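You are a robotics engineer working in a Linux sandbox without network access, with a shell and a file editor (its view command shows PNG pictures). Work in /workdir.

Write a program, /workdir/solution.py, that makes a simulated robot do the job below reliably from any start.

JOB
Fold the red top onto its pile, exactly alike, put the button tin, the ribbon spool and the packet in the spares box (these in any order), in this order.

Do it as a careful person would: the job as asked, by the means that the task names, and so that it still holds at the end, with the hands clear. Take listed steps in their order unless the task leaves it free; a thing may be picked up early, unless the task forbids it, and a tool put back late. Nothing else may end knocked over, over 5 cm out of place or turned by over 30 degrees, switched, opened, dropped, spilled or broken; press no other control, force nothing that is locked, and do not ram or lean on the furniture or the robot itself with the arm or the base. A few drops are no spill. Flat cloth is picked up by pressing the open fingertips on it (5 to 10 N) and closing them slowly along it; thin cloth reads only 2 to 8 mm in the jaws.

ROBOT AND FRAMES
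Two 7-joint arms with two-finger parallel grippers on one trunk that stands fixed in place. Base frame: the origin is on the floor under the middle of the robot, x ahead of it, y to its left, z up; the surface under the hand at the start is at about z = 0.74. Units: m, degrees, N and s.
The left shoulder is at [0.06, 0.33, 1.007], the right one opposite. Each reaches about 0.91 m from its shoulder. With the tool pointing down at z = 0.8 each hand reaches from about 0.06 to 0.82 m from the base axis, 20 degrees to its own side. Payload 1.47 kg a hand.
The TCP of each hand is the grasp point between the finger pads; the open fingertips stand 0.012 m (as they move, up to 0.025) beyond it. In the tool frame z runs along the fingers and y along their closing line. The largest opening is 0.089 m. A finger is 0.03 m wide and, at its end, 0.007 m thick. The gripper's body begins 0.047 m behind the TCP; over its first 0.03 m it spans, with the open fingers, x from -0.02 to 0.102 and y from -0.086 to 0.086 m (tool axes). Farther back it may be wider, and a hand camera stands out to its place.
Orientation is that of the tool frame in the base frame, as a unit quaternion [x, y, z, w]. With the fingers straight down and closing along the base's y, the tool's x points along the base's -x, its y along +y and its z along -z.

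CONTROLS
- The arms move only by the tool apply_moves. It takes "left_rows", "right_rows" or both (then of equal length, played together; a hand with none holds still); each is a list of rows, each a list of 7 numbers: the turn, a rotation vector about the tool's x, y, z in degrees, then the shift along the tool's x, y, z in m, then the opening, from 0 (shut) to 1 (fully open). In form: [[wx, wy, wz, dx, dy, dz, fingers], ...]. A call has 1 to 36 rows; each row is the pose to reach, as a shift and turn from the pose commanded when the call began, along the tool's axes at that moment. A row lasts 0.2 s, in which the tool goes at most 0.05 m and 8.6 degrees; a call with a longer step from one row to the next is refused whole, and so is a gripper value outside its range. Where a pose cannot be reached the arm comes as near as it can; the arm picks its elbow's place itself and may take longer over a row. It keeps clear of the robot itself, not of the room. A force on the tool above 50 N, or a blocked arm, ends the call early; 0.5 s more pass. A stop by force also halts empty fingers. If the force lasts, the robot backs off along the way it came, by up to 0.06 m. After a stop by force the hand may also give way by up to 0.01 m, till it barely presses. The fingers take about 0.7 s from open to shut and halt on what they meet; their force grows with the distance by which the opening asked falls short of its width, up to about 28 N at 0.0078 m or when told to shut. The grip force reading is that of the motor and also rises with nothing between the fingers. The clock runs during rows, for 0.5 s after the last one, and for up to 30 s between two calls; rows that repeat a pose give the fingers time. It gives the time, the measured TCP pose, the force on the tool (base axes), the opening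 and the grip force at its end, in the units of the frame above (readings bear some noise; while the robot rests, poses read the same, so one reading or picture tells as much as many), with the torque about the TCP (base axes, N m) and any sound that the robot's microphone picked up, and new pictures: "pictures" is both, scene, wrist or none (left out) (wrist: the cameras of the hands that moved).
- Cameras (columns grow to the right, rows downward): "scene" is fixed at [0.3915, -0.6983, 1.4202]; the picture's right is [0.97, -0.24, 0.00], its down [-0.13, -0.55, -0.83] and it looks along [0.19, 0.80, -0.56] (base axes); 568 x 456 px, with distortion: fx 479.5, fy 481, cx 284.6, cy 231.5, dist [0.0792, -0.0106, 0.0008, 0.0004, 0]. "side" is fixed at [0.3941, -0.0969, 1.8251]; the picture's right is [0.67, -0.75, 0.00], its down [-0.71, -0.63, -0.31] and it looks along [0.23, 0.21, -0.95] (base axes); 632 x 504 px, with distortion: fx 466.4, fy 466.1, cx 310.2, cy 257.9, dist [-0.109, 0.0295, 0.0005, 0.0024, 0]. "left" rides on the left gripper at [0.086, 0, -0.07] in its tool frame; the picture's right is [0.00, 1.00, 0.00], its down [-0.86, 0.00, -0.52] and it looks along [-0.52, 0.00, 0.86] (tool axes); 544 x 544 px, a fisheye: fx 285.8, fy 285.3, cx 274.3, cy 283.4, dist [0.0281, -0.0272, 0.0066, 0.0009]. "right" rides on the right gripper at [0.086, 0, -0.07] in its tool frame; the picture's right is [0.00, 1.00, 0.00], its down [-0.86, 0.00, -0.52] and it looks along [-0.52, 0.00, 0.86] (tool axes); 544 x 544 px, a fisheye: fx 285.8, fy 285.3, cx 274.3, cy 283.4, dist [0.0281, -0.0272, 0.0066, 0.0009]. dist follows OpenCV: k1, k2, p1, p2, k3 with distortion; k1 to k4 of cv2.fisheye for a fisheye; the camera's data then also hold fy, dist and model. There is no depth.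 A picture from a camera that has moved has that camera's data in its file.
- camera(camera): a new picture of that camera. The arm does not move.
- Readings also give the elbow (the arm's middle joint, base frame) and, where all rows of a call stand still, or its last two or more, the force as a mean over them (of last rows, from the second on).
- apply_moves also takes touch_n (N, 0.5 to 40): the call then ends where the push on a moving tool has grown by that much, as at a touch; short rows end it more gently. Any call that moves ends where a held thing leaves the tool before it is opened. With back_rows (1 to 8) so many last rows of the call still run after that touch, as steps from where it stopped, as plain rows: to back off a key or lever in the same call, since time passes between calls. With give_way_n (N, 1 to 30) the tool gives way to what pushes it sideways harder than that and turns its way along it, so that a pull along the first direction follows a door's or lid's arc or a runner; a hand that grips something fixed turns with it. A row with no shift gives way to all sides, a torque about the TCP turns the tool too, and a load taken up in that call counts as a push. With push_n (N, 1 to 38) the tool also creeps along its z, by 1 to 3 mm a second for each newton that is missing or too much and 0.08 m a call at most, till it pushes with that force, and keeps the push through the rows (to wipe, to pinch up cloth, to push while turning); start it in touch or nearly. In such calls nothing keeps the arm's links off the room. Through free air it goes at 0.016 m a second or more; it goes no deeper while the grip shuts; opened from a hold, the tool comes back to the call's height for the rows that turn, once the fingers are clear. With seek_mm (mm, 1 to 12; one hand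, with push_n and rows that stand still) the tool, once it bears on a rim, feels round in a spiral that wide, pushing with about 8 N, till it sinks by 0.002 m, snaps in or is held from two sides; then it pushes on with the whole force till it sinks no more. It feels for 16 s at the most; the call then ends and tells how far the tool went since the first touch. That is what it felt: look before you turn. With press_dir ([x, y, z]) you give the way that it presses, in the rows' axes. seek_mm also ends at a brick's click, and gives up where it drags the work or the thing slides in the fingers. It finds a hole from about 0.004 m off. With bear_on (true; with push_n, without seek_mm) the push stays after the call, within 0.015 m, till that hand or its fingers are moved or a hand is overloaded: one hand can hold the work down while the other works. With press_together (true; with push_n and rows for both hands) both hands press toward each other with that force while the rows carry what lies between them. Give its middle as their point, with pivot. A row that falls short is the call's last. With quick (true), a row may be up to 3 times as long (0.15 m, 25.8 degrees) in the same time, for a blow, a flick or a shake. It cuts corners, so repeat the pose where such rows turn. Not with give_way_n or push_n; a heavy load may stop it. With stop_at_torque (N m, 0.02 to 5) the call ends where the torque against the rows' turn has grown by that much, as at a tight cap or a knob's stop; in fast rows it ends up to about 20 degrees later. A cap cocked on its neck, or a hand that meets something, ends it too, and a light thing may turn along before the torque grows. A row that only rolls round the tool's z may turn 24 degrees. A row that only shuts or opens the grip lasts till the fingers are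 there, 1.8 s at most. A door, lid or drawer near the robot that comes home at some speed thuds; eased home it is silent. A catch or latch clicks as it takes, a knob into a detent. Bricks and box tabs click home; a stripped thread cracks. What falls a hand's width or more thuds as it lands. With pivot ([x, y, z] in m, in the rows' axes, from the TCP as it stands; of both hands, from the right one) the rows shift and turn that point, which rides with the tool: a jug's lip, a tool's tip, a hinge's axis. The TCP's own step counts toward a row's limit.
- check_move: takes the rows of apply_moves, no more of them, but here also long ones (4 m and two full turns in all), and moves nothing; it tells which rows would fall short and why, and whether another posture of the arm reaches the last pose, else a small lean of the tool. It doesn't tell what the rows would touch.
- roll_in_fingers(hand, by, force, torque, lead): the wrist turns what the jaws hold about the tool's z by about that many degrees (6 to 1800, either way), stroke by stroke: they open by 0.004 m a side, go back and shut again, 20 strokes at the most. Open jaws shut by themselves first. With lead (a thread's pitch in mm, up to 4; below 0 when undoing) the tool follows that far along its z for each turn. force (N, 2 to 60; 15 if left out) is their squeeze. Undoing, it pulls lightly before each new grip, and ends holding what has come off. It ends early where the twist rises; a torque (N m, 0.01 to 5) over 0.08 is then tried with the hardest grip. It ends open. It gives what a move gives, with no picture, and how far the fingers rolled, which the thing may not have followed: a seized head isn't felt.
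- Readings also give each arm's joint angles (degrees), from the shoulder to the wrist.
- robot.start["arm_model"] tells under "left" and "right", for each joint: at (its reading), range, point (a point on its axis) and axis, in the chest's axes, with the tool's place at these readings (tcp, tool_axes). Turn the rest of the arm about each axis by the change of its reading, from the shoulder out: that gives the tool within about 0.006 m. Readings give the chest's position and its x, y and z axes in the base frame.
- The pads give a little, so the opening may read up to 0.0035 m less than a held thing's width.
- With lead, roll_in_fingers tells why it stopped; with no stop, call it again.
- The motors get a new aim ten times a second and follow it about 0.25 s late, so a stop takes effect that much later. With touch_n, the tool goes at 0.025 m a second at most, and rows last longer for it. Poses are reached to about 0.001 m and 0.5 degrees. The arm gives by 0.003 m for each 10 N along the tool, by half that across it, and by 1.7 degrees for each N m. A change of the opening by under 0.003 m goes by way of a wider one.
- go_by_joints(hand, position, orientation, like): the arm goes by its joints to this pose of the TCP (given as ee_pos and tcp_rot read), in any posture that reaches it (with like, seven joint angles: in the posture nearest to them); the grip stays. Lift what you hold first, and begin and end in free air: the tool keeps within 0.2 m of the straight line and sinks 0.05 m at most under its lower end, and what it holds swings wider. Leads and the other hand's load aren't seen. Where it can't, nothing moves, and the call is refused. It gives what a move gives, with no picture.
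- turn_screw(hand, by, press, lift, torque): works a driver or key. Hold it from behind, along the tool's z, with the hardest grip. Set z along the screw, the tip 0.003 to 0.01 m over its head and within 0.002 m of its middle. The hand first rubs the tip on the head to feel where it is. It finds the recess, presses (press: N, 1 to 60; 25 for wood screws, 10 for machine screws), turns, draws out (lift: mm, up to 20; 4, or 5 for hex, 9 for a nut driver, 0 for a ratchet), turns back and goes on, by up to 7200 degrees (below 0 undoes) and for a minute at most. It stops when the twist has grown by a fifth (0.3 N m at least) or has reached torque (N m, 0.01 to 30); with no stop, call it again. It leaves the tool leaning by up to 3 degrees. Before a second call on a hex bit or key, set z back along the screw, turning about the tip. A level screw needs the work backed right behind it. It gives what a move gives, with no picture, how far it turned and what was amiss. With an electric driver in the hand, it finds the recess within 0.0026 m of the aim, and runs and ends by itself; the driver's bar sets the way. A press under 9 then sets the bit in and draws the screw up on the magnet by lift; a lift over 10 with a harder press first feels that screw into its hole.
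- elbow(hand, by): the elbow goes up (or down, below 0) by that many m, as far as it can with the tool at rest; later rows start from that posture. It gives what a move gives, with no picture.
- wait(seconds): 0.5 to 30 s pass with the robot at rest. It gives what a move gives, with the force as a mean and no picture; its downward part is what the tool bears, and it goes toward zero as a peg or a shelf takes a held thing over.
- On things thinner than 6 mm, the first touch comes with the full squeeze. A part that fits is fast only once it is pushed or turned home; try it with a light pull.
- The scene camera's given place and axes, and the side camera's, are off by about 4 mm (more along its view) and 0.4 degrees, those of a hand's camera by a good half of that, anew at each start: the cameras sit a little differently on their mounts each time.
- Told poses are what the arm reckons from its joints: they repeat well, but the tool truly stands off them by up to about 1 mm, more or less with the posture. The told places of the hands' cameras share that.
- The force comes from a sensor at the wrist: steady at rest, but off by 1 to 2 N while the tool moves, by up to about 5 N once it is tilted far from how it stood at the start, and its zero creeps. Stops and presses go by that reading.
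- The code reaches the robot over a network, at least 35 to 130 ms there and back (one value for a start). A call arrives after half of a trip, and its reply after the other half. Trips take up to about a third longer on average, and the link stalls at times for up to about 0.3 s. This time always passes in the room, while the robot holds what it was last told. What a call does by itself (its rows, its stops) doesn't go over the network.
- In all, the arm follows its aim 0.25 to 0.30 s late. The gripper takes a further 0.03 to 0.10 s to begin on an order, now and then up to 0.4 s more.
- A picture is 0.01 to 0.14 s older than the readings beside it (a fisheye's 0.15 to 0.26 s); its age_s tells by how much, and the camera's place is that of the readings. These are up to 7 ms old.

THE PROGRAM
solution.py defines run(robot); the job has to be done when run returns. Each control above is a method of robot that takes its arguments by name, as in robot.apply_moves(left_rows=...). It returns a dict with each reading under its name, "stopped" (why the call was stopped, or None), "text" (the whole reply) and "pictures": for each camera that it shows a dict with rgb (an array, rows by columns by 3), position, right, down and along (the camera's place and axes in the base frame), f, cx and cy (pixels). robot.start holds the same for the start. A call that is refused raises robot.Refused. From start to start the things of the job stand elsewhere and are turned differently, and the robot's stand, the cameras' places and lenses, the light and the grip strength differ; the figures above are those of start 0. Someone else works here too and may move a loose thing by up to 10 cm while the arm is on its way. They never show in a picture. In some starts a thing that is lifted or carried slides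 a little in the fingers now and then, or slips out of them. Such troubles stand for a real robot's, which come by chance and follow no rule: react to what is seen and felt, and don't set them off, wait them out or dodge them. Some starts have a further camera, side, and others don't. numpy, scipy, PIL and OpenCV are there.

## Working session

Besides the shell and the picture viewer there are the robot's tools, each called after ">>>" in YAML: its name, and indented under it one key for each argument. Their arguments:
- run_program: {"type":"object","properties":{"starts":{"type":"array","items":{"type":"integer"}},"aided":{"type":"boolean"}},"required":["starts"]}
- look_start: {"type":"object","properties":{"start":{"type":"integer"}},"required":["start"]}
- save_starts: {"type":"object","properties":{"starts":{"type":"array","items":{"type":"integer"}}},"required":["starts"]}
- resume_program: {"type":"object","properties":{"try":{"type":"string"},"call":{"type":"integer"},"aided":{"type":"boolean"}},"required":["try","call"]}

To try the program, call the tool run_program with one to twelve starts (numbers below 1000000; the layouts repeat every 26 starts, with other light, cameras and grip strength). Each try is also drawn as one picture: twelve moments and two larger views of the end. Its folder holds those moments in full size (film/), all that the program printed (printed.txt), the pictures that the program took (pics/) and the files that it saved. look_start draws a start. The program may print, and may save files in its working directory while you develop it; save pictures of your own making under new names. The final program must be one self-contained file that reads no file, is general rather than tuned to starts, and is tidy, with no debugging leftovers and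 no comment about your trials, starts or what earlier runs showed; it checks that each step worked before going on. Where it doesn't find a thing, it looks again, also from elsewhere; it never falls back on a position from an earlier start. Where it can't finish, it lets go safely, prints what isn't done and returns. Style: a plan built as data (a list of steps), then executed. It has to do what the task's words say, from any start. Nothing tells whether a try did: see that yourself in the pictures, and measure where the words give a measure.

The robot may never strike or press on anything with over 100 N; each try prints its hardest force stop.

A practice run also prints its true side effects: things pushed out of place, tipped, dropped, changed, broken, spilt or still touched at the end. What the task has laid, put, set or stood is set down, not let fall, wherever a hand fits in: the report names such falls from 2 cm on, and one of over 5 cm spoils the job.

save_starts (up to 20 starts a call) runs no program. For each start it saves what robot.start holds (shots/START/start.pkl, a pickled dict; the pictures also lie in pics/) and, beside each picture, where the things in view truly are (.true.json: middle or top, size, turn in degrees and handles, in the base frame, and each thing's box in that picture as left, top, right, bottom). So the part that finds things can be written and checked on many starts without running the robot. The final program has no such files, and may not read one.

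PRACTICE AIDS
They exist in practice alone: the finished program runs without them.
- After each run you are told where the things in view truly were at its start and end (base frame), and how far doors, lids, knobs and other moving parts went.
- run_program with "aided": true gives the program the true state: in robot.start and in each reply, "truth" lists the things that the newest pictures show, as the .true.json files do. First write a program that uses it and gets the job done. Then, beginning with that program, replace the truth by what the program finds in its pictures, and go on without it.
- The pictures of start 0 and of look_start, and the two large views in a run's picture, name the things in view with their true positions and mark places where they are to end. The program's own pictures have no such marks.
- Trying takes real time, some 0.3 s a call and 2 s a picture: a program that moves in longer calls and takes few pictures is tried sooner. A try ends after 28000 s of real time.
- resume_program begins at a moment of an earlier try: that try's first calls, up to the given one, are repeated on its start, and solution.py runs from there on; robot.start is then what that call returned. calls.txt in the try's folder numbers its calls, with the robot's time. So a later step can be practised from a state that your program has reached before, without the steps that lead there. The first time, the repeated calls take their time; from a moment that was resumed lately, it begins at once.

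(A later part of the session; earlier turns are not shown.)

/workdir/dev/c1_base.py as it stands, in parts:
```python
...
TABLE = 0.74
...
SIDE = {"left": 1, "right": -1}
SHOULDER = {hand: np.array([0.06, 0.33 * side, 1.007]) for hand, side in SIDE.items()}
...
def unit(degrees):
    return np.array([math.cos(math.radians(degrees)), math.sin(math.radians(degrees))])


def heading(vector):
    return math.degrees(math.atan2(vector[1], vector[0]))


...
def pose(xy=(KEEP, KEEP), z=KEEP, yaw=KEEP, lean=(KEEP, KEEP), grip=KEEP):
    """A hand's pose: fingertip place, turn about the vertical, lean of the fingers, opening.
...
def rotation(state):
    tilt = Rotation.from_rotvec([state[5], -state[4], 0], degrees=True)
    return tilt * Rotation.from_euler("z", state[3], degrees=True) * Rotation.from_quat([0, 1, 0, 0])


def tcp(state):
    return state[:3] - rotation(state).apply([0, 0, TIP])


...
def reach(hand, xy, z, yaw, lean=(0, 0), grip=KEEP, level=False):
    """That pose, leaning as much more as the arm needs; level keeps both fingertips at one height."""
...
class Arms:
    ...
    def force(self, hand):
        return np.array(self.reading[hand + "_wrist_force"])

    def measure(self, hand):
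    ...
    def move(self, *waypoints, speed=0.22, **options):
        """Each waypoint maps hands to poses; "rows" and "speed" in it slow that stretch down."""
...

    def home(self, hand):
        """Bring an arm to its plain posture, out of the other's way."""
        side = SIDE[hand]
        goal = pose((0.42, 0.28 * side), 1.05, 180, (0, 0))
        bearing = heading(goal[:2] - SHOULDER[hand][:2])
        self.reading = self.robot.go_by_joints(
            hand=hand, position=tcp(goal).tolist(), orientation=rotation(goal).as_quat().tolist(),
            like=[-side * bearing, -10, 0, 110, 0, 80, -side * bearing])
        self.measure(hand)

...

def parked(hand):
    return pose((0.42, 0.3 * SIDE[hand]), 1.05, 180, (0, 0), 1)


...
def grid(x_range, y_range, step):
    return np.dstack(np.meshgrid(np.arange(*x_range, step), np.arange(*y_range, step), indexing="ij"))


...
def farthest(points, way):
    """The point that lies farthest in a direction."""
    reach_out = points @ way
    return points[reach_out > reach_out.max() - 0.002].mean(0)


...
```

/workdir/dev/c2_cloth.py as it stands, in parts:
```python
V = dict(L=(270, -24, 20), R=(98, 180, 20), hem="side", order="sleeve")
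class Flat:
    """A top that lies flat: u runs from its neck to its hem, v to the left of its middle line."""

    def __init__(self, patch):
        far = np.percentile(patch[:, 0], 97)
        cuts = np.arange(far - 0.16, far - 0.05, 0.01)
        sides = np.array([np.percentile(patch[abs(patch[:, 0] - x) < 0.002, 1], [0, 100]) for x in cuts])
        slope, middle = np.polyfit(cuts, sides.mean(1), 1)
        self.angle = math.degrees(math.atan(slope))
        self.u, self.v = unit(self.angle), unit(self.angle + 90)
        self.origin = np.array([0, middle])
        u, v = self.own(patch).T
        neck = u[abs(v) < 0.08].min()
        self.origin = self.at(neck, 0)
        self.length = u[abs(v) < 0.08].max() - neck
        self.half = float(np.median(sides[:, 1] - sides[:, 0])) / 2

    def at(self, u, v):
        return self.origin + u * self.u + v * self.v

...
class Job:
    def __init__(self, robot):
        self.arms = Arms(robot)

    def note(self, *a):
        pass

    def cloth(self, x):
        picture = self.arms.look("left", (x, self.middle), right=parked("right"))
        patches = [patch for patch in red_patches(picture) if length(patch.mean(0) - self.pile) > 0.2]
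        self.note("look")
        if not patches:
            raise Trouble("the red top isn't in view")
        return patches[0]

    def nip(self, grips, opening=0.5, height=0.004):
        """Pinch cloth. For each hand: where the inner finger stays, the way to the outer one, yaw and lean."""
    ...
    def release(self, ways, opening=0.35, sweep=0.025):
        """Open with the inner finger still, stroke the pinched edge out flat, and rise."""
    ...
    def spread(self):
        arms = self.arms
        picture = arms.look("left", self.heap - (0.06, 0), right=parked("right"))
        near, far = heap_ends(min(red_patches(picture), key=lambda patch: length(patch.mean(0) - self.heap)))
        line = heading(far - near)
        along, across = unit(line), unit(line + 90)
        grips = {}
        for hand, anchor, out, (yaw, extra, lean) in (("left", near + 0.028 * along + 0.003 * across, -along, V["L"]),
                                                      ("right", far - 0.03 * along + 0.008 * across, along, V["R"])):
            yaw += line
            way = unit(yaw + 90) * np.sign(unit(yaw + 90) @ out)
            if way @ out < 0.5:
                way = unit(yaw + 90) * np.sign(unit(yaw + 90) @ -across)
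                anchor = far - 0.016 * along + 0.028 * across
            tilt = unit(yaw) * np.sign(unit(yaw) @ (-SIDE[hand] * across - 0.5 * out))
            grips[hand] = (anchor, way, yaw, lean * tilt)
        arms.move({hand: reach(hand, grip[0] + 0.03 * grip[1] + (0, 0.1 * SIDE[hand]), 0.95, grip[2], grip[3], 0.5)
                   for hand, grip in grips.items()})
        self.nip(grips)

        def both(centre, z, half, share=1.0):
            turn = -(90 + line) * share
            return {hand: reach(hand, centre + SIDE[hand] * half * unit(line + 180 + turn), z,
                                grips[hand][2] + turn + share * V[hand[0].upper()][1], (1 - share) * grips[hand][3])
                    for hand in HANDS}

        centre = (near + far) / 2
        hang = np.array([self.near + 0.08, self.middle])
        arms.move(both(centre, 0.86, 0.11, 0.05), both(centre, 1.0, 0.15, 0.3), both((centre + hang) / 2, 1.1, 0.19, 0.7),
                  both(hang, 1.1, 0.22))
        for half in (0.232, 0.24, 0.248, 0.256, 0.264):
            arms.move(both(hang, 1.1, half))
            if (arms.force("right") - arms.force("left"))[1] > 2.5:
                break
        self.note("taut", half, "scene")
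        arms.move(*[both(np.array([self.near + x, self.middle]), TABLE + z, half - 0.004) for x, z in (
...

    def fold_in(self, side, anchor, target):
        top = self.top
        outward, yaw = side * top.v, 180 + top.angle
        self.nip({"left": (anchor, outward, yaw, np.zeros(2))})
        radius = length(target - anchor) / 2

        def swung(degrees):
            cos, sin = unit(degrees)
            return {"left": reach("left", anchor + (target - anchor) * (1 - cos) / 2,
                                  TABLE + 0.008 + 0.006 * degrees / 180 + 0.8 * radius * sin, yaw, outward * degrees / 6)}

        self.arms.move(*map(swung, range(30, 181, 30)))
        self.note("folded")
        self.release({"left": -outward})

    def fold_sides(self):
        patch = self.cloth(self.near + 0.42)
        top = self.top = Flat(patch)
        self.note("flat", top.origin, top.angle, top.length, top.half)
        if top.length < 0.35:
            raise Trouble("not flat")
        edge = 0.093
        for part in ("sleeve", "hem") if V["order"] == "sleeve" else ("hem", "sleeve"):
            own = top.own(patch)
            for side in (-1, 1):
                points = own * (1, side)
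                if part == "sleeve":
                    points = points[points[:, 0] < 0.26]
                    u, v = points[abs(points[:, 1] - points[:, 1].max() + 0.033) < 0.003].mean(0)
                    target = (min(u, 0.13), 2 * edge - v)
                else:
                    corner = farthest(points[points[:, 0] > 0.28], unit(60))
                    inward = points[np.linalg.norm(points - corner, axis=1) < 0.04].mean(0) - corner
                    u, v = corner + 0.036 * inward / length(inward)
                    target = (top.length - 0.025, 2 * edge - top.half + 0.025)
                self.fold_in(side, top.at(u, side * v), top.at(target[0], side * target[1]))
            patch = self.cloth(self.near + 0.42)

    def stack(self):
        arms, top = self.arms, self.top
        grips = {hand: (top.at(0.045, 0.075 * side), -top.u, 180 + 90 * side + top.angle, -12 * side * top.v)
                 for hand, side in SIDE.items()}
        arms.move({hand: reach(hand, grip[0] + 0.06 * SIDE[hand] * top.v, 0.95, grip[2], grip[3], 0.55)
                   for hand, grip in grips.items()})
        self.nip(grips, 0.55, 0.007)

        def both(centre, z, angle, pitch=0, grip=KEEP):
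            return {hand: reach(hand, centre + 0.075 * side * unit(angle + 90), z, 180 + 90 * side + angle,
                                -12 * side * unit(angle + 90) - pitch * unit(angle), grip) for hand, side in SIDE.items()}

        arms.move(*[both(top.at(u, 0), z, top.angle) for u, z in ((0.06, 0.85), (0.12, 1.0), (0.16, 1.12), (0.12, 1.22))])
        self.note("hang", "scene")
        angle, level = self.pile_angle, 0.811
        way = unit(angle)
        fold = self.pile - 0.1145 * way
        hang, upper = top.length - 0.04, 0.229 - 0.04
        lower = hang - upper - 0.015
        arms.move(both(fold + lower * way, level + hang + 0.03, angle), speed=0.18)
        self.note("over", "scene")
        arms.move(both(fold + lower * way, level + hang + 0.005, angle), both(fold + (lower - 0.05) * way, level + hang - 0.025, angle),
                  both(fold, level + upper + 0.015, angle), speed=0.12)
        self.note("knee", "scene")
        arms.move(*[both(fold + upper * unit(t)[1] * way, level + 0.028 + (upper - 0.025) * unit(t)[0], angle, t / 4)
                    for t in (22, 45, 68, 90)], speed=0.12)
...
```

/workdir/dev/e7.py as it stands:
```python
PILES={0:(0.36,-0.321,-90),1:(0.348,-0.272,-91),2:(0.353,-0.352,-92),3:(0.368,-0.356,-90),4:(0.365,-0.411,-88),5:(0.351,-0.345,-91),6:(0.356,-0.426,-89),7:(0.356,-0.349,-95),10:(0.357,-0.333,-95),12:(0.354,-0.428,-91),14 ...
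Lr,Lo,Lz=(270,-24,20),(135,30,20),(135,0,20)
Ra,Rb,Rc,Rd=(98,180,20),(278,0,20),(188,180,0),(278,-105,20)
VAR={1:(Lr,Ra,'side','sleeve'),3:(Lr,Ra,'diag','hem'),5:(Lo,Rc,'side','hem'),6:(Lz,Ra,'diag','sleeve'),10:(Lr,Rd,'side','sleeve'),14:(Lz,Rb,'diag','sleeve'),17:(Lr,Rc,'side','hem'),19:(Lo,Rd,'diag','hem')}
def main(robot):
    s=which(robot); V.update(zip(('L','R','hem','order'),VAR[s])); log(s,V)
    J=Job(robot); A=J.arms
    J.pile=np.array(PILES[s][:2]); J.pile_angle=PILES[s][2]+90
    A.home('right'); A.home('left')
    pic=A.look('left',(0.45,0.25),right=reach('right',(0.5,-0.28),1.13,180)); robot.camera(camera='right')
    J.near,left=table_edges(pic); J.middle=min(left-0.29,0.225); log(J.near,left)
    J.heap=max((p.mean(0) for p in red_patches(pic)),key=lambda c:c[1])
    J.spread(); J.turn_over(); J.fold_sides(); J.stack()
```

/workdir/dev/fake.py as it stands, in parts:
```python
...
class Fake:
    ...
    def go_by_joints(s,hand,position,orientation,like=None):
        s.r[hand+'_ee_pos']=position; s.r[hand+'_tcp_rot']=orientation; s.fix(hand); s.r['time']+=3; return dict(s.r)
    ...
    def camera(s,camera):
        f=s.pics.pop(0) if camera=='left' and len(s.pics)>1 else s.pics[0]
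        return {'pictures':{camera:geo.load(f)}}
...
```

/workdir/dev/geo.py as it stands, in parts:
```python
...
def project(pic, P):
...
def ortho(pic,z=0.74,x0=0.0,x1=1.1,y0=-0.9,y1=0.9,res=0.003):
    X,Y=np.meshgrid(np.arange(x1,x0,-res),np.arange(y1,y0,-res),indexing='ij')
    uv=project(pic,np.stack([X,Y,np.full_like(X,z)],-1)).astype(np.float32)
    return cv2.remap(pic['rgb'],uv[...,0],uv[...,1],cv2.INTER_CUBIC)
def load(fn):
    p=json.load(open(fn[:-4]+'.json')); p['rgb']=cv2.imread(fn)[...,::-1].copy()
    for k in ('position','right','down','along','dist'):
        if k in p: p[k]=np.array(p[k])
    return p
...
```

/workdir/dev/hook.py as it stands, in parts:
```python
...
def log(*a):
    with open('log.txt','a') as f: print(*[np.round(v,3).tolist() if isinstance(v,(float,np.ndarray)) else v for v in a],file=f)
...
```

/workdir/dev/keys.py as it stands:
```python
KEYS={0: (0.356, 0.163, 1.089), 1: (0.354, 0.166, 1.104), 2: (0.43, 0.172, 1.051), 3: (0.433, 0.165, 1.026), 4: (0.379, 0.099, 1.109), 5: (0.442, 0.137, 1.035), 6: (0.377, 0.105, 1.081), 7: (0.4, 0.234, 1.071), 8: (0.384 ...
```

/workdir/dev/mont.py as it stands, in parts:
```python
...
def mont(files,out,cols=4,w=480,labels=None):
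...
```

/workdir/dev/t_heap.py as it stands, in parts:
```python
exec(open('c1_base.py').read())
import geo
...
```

View /workdir/dev/b.png

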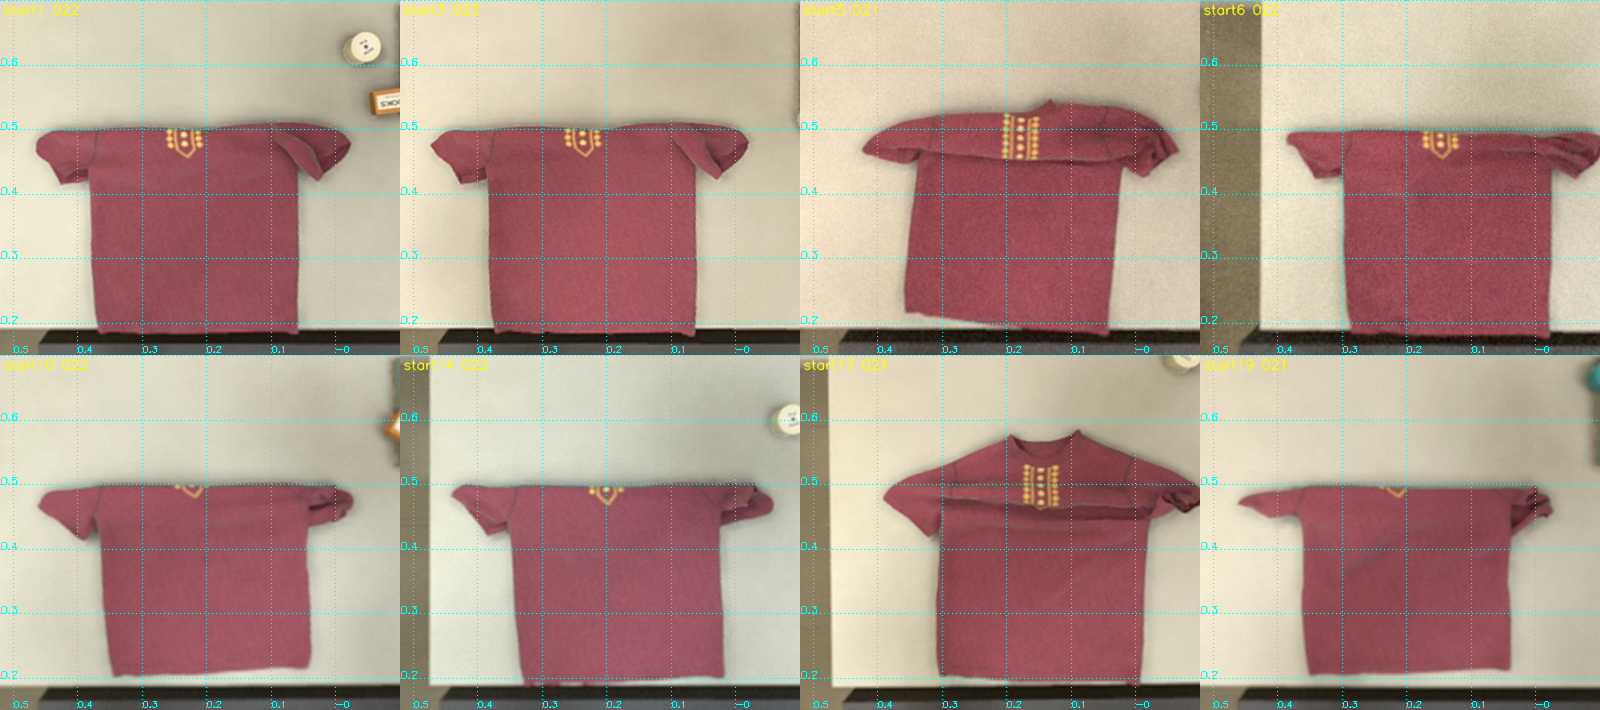

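View /workdir/dev/a.png

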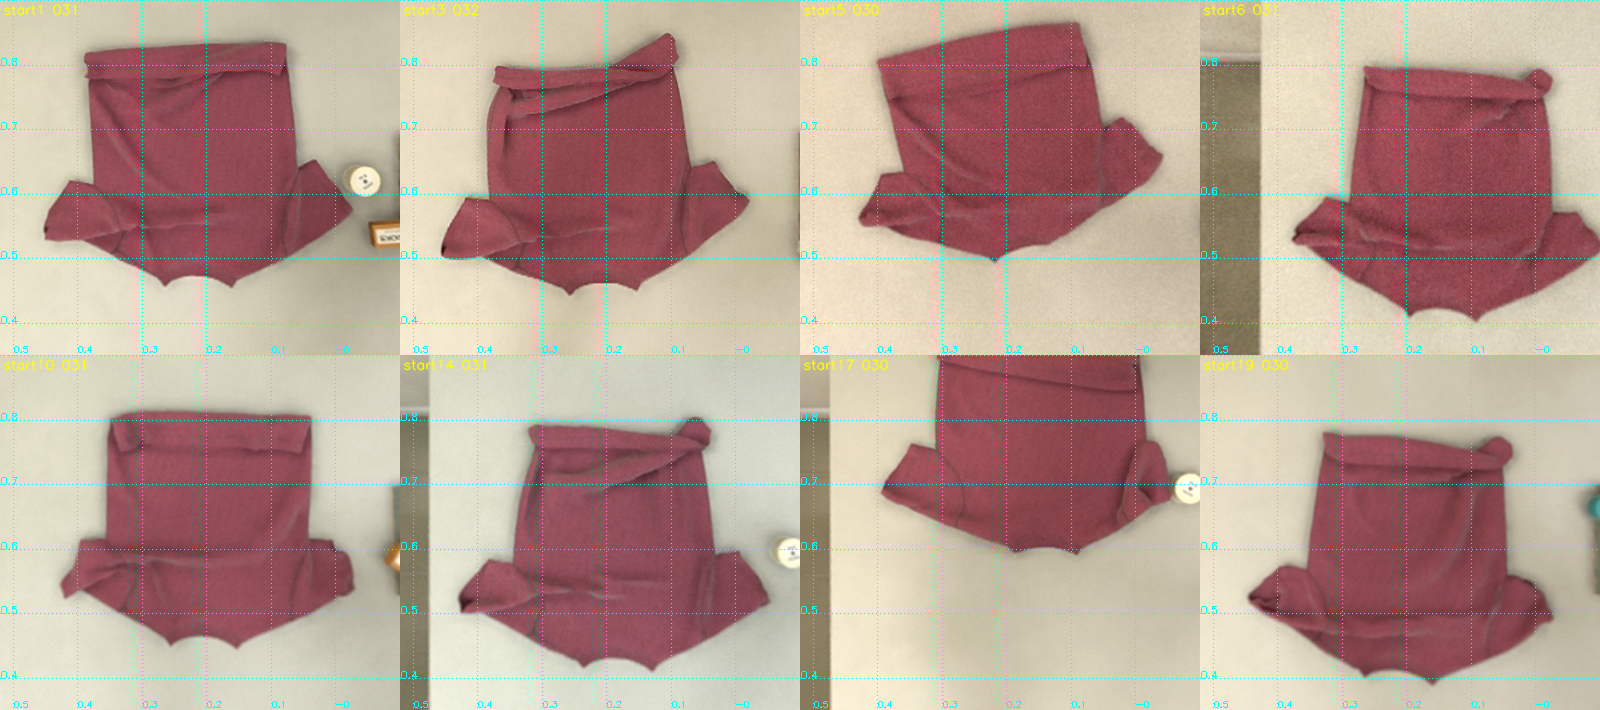

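```bash
cd /workdir/dev; cat > crop.py <<'E'
from geo import *; from mont import mont
def crop(f,P,half=0.3):
    p=load(f); c=project(p,np.array(P)); d=np.linalg.norm(p['position']-P); r=int(p['f']*half/d)
    im=cv2.getRectSubPix(p['rgb'],(2*r,int(1.6*r)),tuple(map(float,c)))[...,::-1]
    return np.ascontiguousarray((255*np.clip(im/np.percentile(im,90)*0.85,0,1)**0.8).astype(np.uint8))
E
python - <<'E'
from crop import *
L=[];lab=[]
for s in (1,3,5,17):
    L.append(crop(sorted(glob.glob(f'../runs/009_start{s}/pics/*_scene.png'))[1],[0.27,0.2,1.0])); lab.append(str(s))
for s in (3,10,14,19):
    f=sorted(glob.glob(f'../runs/009_start{s}/pics/*_left.png'))[-1]
    L.append(np.ascontiguousarray((255*(ortho(load(f),0.745,0.38,0.86,-0.1,0.5,0.0015)[...,::-1]/255)**0.7).astype(np.uint8))); lab.append(str(s))
F=sorted(glob.glob(f'../runs/009_start10/pics/*_scene.png'))
L+=[crop(F[2],[0.55,0.2,1.0]),crop(F[3],[0.4,-0.33,1.0])]; lab+=['hang','over']
mont(L,'a.png',4,400,lab)
E
for s in 1 3 14 17 19; do tail -n 12 ../runs/009_start$s/log.txt | grep -E '^\[|Trouble|Slipped|Error' | grep -v raise | tail -n 2 | cut -c1-200; done; grep -A1 taut ../runs/009_start{1,5,17,10,14}/log.txt | grep top | cut -c9-; grep -E -A1 'hang|over' ../runs/009_start10/log.txt | cut -c1-200; grep shut ../runs/009_start10/log.txt | tail -1
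```

```text
[shut] 61/402 l:[0.586,0.008,0.743] y184 l[0,0] Fz5 w0.0
<run_path>.Slipped: the fingers closed on nothing
[shut] 110/659 l:[0.474,0.253,0.744] y283 l[3,-12] Fz7 w0.0 r:[0.512,0.108,0.747] y103 l[-3,12] Fz8 w3.1
<run_path>.Slipped: the fingers closed on nothing
[shut] 111/618 l:[0.46,0.267,0.743] y268 l[-1,-12] Fz6 w0.0 r:[0.46,0.12,0.748] y88 l[0,12] Fz9 w6.0
<run_path>.Slipped: the fingers closed on nothing
[flat] 58/408 [0.591, 0.133] 3.589 0.346 0.16
<run_path>.Trouble: not flat
[shut] 109/671 l:[0.444,0.278,0.744] y268 l[-1,-12] Fz5 w0.0 r:[0.437,0.132,0.747] y88 l[0,12] Fz6 w4.5
<run_path>.Slipped: the fingers closed on nothing
009_start1/log.txt-   top [[0.256,0.352,0.809],[0.248,0.062,0.816],[0.275,-0.007,1.089],[0.271,0.455,1.086]] neck [0.288, 0.222, 1.015] open 0.23 z 1.112
009_start5/log.txt-   top [[0.272,0.344,0.819],[0.256,0.048,0.814],[0.268,-0.006,1.103],[0.273,0.457,1.086]] neck [0.309, 0.197, 1.04] open 0.19 z 1.111
009_start17/log.txt-   top [[0.279,0.291,0.814],[0.248,0.005,0.821],[0.266,-0.045,1.103],[0.271,0.407,1.091]] neck [0.325, 0.161, 1.051] open 0.21 z 1.112
009_start10/log.txt-   top [[0.265,0.335,0.811],[0.26,0.051,0.823],[0.26,-0.003,1.088],[0.267,0.454,1.091]] neck [0.27, 0.222, 1.014] open 0.16 z 1.113
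009_start14/log.txt-   top [[0.267,0.319,0.805],[0.256,0.029,0.814],[0.261,-0.053,1.088],[0.275,0.432,1.093]] neck [0.263, 0.19, 1.02] open 0.16 z 1.111
[hang] 116/708 l:[0.575,0.277,1.22] y268 l[5,-13] Fz1 w0.0 r:[0.569,0.128,1.22] y88 l[18,28] Fz-0 w2.8 scene
   top [[0.615,0.222,0.789],[0.603,0.082,0.802],[0.55,0.183,1.083],[0.534,0.169,0.9]] neck [0.542, 0.146, 1.157] open 0.1 z 1.218
--
    arms.move(both(fold + lower * way, level + hang + 0.03, angle), speed=0.18)
    ~~~~~~~~~^^^^^^^^^^^^^^^^^^^^^^^^^^^^^^^^^^^^^^^^^^^^^^^^^^^^^^^^^^^^^^^^^^
[shut] 113/685 l:[0.498,0.279,0.744] y267 l[-1,-12] Fz3 w1.0 r:[0.493,0.132,0.747] y88 l[0,12] Fz7 w3.8Traceback (most recent call last):
  File "<stdin>", line 9, in <module>
IndexError: list index out of range
```

View /workdir/dev/a.png

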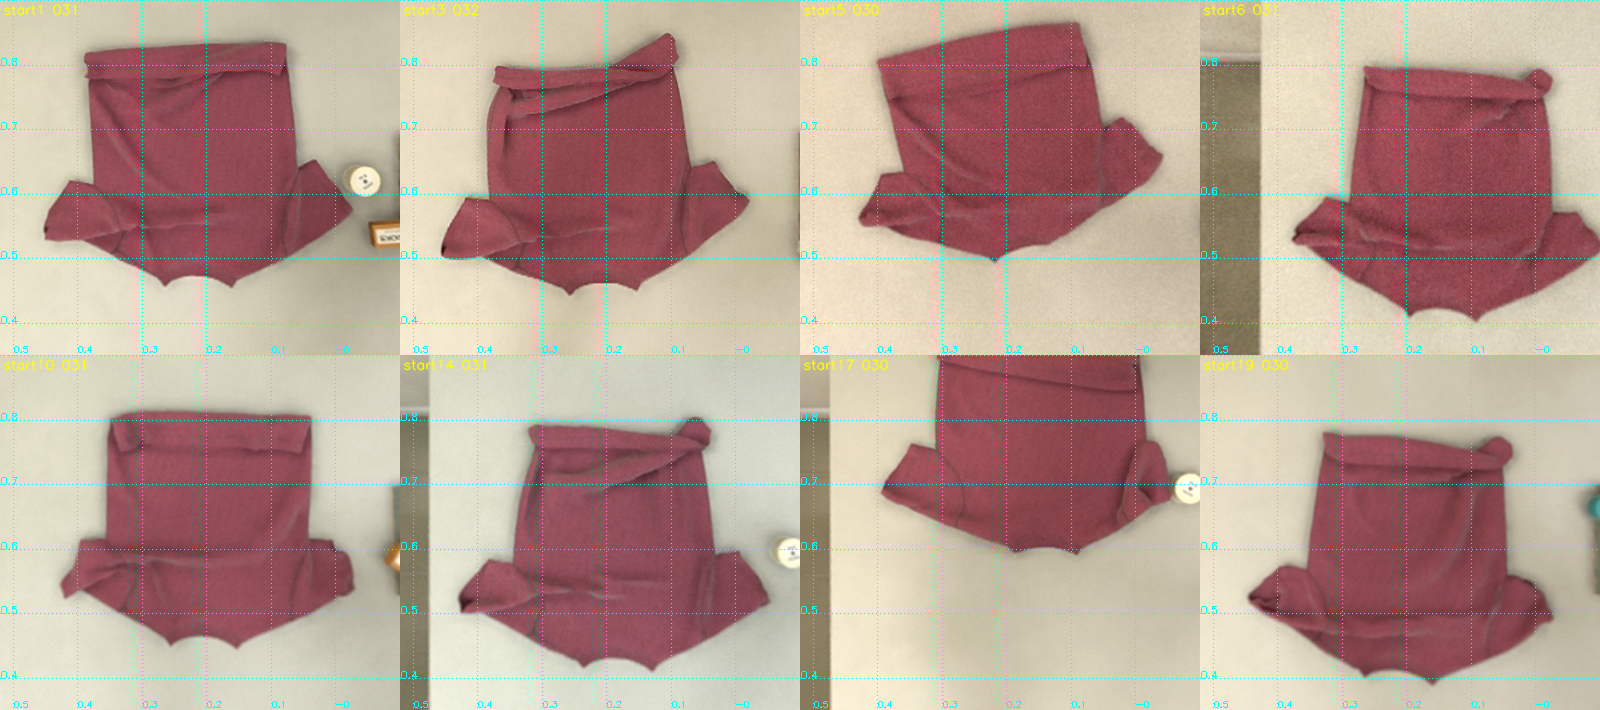

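```bash
cd /workdir/dev; python - <<'E'
from crop import *
L=[];lab=[]
for s in (1,3,5,17):
    L.append(crop(sorted(glob.glob(f'../runs/009_start{s}/pics/*_scene.png'))[1],[0.27,0.2,1.0])); lab.append(str(s))
for s in (3,10,14,19):
    f=sorted(glob.glob(f'../runs/009_start{s}/pics/*_left.png'))[-1]
    L.append(grid((255*(ortho(load(f),0.745,0.38,0.86,-0.1,0.5,0.0015)[...,::-1]/255)**0.7).astype(np.uint8),0.86,0.5,0.0015)); lab.append(str(s))
mont(L,'a.png',4,400,lab)
E
grep -E 'near|shut' ../runs/009_start1/log.txt | tail -2; tail -3 ../runs/009_start1/calls.txt
```

```text
[near] 58/380 l:[0.588,-0.012,0.743] y184 l[0,0] Fz5 w47.5
[shut] 61/402 l:[0.586,0.008,0.743] y184 l[0,0] Fz5 w0.0
24 54.5 s camera
25 58.3 s apply_moves
26 60.6 s apply_moves
```

View /workdir/dev/a.png

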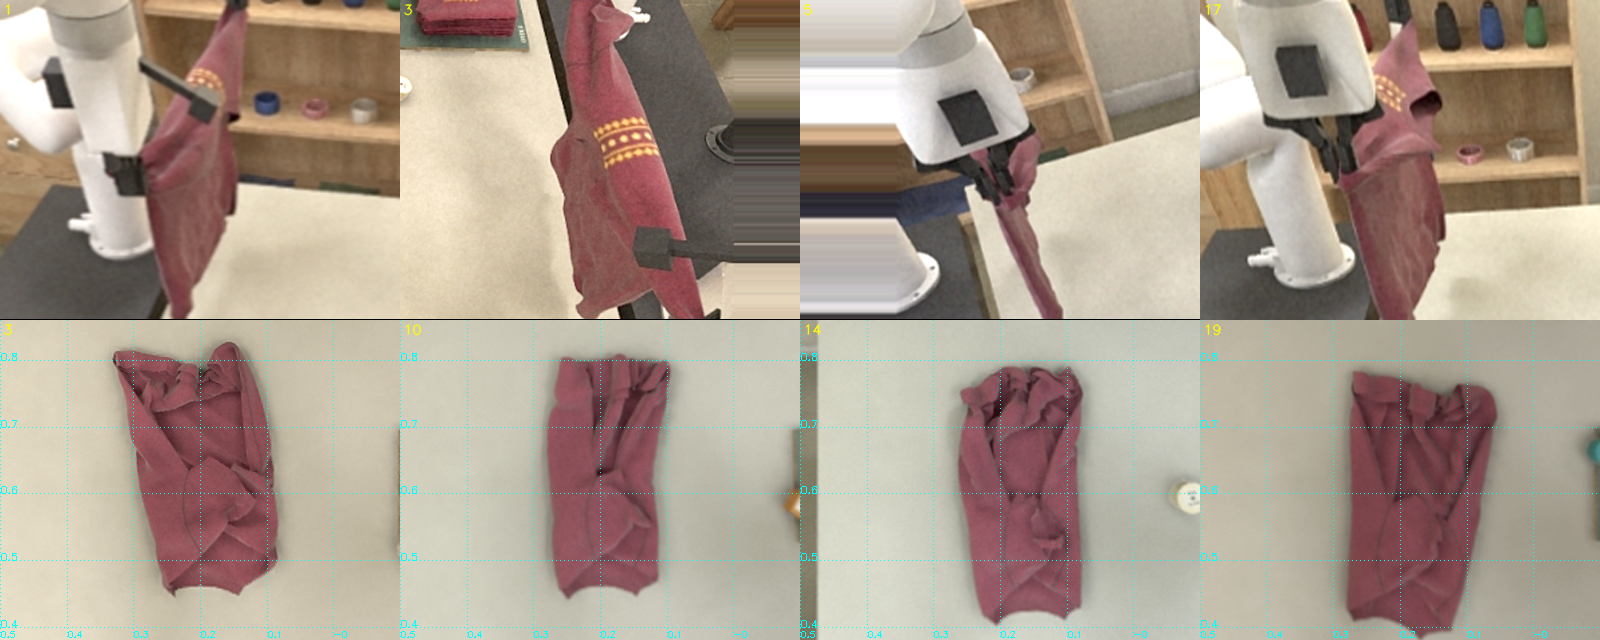

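```bash
cd /workdir/dev; python - <<'E'
import re
s=open('c1_base.py').read()
a=s.index('    def home(self, hand):'); b=s.index('def parked')
s=s[:a]+'''    def settle(self, hand, goal):
        """Go to a pose in free air by the joints, which also brings the elbow back upright."""
        side, bearing = SIDE[hand], heading(goal[:2] - SHOULDER[hand][:2])
        self.reading = self.robot.go_by_joints(
            hand=hand, position=tcp(goal).tolist(), orientation=rotation(goal).as_quat().tolist(),
            like=[-side * bearing, -10, 0, 110, 0, 80, side * (goal[3] - 180 - bearing)])
        self.measure(hand)

    def look(self, hand, xy, z=1.13, **others):
        """A picture from above a place, taken once the hand stands still."""
        goals = {hand: reach(hand, xy, z, 180, grip=1), **others}
        self.move(goals, {hand: pose()})
        picture = self.robot.camera(camera=hand)["pictures"][hand]
        for arm, goal in goals.items():
            if abs(self.reading[arm + "_joint angles"][2]) > 30:
                self.settle(arm, goal)
        return picture


'''+s[b:]
open('c1_base.py','w').write(s)
s=open('c2_cloth.py').read()
a=s.index('        hang = np.array([self.near + 0.08'); b=s.index('    def fold_in')
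s=s[:a]+'''        hang = np.array([self.neck + 0.33, self.middle])
        arms.move(both(centre, 0.86, 0.11, 0.05), both(centre, 1.0, 0.15, 0.3), both((centre + hang) / 2, 1.1, 0.19, 0.75),
                  both(hang, 1.09, 0.224))
        for half in (0.232, 0.24, 0.248, 0.256, 0.264):
            arms.move(both(hang, 1.09, half))
            if (arms.force("right") - arms.force("left"))[1] > 2.5:
                break
        self.note("taut", half)
        points = [both(np.array([self.neck + x, self.middle]), TABLE + z, half - V["slack"]) for x, z in (
            (0.43, 0.34), (0.425, 0.305), (0.36, 0.265), (0.24, 0.15), (0.15, 0.05), (0.125, 0.008))]
        for point in points[3:]:
            for state in point.values():
                state[4] += V["pitch"]
                state[2] += V["pitch"] / 5000
        arms.move(*points, speed=0.2)
        self.note("laid")
        self.release({"left": unit(90), "right": unit(-90)}, sweep=0.005)

    def turn_over(self):
        patch = self.cloth(self.neck + 0.24)
        top = Flat(patch)
        self.note("flat", top.origin, top.angle, top.length, top.half)
        if top.length > 0.39:
            return
        grips = {hand: (farthest(patch, unit(top.angle + 40 * side)) - 0.016 * top.u - 0.028 * side * top.v,
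                        side * top.v, 180 + top.angle, np.zeros(2)) for hand, side in SIDE.items()}
        self.nip(grips)
        page = top.length - 0.016

        def both(u, z):
            return {hand: reach(hand, anchor + (u - page) * top.u, TABLE + z, yaw) for hand, (anchor, _, yaw, _) in grips.items()}

        self.arms.move(*[both(page * u, page * z) for u, z in V["peel"]], speed=0.2)
        self.note("peeled", "scene")
        self.arms.move(*[both(page * u, page * z) for u, z in V["back"]], both(page + V["drag"], 0.006), speed=0.2)
        self.note("back")
        self.release({hand: side * top.v for hand, side in SIDE.items()}, sweep=0.005)

'''+s[b:]
a=s.index('        def swung'); b=s.index('    def fold_sides')
s=s[:a]+'''        rise = max(0.8 * radius, V["rise"])
        self.arms.move(*[{"left": reach("left", anchor + (target - anchor) * share, TABLE + 0.013 + height * rise, yaw, 30 * share * outward)}
                         for share, height in ((0.4, 0.9), (0.56, 0.9), (1, 0))])
        self.note("folded")
        self.release({"left": -outward}, sweep=V["sweep"])

'''+s[b:]
s=s.replace("self.cloth(self.near + 0.42)","self.cloth(self.neck + 0.26)").replace("edge = 0.093","edge = 0.097")
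s=s.replace('''            patch = self.cloth(self.neck + 0.26)

    def stack''','''            patch = self.cloth(self.neck + 0.26)
        self.top = Flat(patch, 0.34, 0.06)
        self.note("strip", self.top.origin, self.top.angle, self.top.length, self.top.half)

    def stack''')
s=s.replace("def __init__(self, patch):","def __init__(self, patch, first=0.16, last=0.05):").replace("far - 0.16, far - 0.05","far - first, far - last")
s=s.replace("top.at(0.045, 0.075 * side)","top.at(V['bite'], apart * side)").replace("centre + 0.075 * side","centre + apart * side").replace("        arms, top = self.arms, self.top\n","        arms, top = self.arms, self.top\n        apart = min(0.075, top.half - 0.018)\n")
s=s.replace("top.length - 0.04, 0.229 - 0.04","top.length - V['bite'], 0.229 - V['bite']")
open('c2_cloth.py','w').write(s)
s=open('e7.py').read()
a=s.index('Lr,Lo'); b=s.index('def main')
s=s[:a]+'''V.update(slack=0.004,pitch=0,drag=0.01,rise=0.04,sweep=0.012,bite=0.04)
A_=dict(peel=[(0.8,0.2),(0.0,0.45),(-0.5,0.8)],back=[(0,0.98),(0.5,0.6)])
B_=dict(peel=[(0.8,0.2),(0.0,0.6),(-0.25,0.95),(-0.1,1.1)],back=[(0.1,1.0),(0.55,0.55)])
C_=dict(peel=[(0.8,0.2),(0.0,1.0),(-0.3,1.4)],back=[(-0.35,1.33),(-0.1,1.2),(0.35,0.85),(0.8,0.3)],drag=0.02)
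Lz,Rc,Re=(135,0,20),(188,180,0),(98,215,20)
VAR={3:A_,5:dict(B_,bite=0.03),6:dict(C_,rise=0.06),10:dict(A_,R=Rc,pitch=40,slack=0.012,order='hem',rise=0.06),14:dict(B_,L=(270,10,20),pitch=40,slack=0.012),19:dict(A_,L=(270,-55,20),R=Re,bite=0.03)}
'''+s[b:]
s=s.replace("V.update(zip(('L','R','hem','order'),VAR[s]))","V.update(VAR[s])").replace("A.home('right'); A.home('left')","A.settle('right',parked('right')); A.settle('left',parked('left'))").replace("log(J.near,left)","log(J.near,left); J.neck=max(0.28,J.near+0.03)")
open('e8.py','w').write(s)
E
cat c1_base.py c2_cloth.py keys.py hook.py e8.py > ../solution.py
for s in 3 10 19; do python fake.py $s ../runs/007_start5/pics/015_left.png ../shots/5/pics/000_left.png ../runs/007_start1/pics/017_left.png ../runs/006_start7/pics/032_left.png ../runs/006_start7/pics/032_left.png ../runs/009_start10/pics/052_left.png | grep -vE '^\[(near|shut|open|look|folded)' | cut -c1-150|tail -n 22; done 2>&1 | head -40; ls ../runs/009_start10/pics/*left.png
```

```text
wrist limit left 168 8.8
wrist limit left 177 12.8
wrist limit left 174 15.0
failed
3 {'L': (270, -24, 20), 'R': (98, 180, 20), 'hem': 'side', 'order': 'sleeve', 'slack': 0.004, 'pitch': 0, 'drag': 0.01, 'rise': 0.04, 'sweep': 0.012, 
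0.19 0.525
[taut] 26/0 l:[0.61,0.489,1.09] y156 l[0,0] Fz0 w3.0 r:[0.61,-0.039,1.09] y188 l[5,3] Fz0 w3.0 0.264
[laid] 31/0 l:[0.405,0.485,0.748] y156 l[0,0] Fz0 w3.0 r:[0.405,-0.035,0.748] y188 l[0,0] Fz0 w3.0
[flat] 35/0 [0.393, 0.222] -0.521 0.3 0.158
[peeled] 45/0 l:[0.242,0.348,0.968] y179 l[0,0] Fz0 w3.0 r:[0.238,0.096,0.968] y179 l[0,0] Fz0 w3.0 scene
[back] 48/0 l:[0.678,0.344,0.746] y179 l[0,0] Fz0 w3.0 r:[0.675,0.092,0.746] y179 l[8,6] Fz0 w3.0
[flat] 53/0 [0.324, 0.237] 0.417 0.419 0.158
 File "/workdir/dev/fake.py", line 26, in camera
    return {'pictures':{camera:geo.load(f)}}
                               ~~~~~~~~^^^
  File "/workdir/dev/geo.py", line 20, in load
    p=json.load(open(fn[:-4]+'.json')); p['rgb']=cv2.imread(fn)[...,::-1].copy()
                ~~~~^^^^^^^^^^^^^^^^^
FileNotFoundError: [Errno 2] No such file or directory: '../runs/009_start10/pics/052_left.json'


wrist limit left 168 8.8
wrist limit left 177 12.8
wrist limit left 174 15.0
failed
10 {'L': (270, -24, 20), 'R': (188, 180, 0), 'hem': 'side', 'order': 'hem', 'slack': 0.012, 'pitch': 40, 'drag': 0.01, 'rise': 0.06, 'sweep': 0.012, '
0.19 0.525
[taut] 26/0 l:[0.61,0.489,1.09] y156 l[0,0] Fz0 w3.0 r:[0.61,-0.039,1.09] y278 l[5,3] Fz0 w3.0 0.264
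[laid] 31/0 l:[0.405,0.477,0.756] y156 l[40,0] Fz0 w3.0 r:[0.405,-0.027,0.756] y278 l[40,0] Fz0 w3.0
[flat] 37/0 [0.393, 0.222] -0.521 0.3 0.158
[peeled] 46/0 l:[0.242,0.348,0.968] y179 l[0,0] Fz0 w3.0 r:[0.238,0.096,0.968] y179 l[0,0] Fz0 w3.0 scene
[back] 50/0 l:[0.678,0.344,0.746] y179 l[0,0] Fz0 w3.0 r:[0.675,0.092,0.746] y179 l[8,6] Fz0 w3.0
[flat] 55/0 [0.324, 0.237] 0.417 0.419 0.158
 File "/workdir/dev/fake.py", line 26, in camera
    return {'pictures':{camera:geo.load(f)}}
                               ~~~~~~~~^^^
  File "/workdir/dev/geo.py", line 20, in load
    p=json.load(open(fn[:-4]+'.json')); p['rgb']=cv2.imread(fn)[...,::-1].copy()
                ~~~~^^^^^^^^^^^^^^^^^
FileNotFoundError: [Errno 2] No such file or directory: '../runs/009_start10/pics/052_left.json'
../runs/009_start10/pics/000_left.png
../runs/009_start10/pics/005_left.png
../runs/009_start10/pics/008_left.png
../runs/009_start10/pics/022_left.png
../runs/009_start10/pics/031_left.png
../runs/009_start10/pics/044_left.png
../runs/009_start10/pics/057_left.png
```

```bash
cd /workdir/dev; python - <<'E'
s=open('c2_cloth.py').read()
s=s.replace("            yaw += line\n","            yaw = min(yaw + line, heading(anchor - SHOULDER[hand][:2]) + 345)\n")
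s=s.replace("grips[hand][2] + turn + share * V[hand[0].upper()][1]","(1 - share) * grips[hand][2] + share * (sum(V[hand[0].upper()][:2]) - 90)")
open('c2_cloth.py','w').write(s)
E
cat c1_base.py c2_cloth.py keys.py hook.py e8.py > ../solution.py
python fake.py 19 ../runs/007_start5/pics/015_left.png ../shots/5/pics/000_left.png ../runs/007_start1/pics/017_left.png ../runs/006_start7/pics/032_left.png ../runs/006_start7/pics/032_left.png ../runs/009_start10/pics/057_left.png | grep -vE '^\[(near|shut|open|look|folded)' | cut -c1-150|tail -n 8
```

```text
[flat] 54/0 [0.324, 0.237] 0.417 0.419 0.158
[strip] 93/0 [0.448, 0.194] 0.412 0.359 0.076
[hang] 104/0 l:[0.568,0.253,1.22] y270 l[4,-13] Fz0 w3.0 r:[0.569,0.137,1.22] y90 l[19,30] Fz0 w3.0 scene
[over] 108/0 l:[0.364,-0.274,1.17] y273 l[7,-24] Fz0 w3.0 r:[0.37,-0.39,1.17] y93 l[-1,12] Fz0 w3.0 scene
[knee] 110/1 l:[0.249,-0.28,1.025] y273 l[1,-12] Fz0 w3.0 r:[0.255,-0.396,1.025] y93 l[-1,12] Fz0 w3.0 scene
[down] 114/1 l:[0.447,-0.27,0.839] y273 l[-18,-20] Fz0 w3.0 r:[0.453,-0.385,0.839] y93 l[-23,11] Fz0 w3.0 scene
[end] 122/1 scene
```

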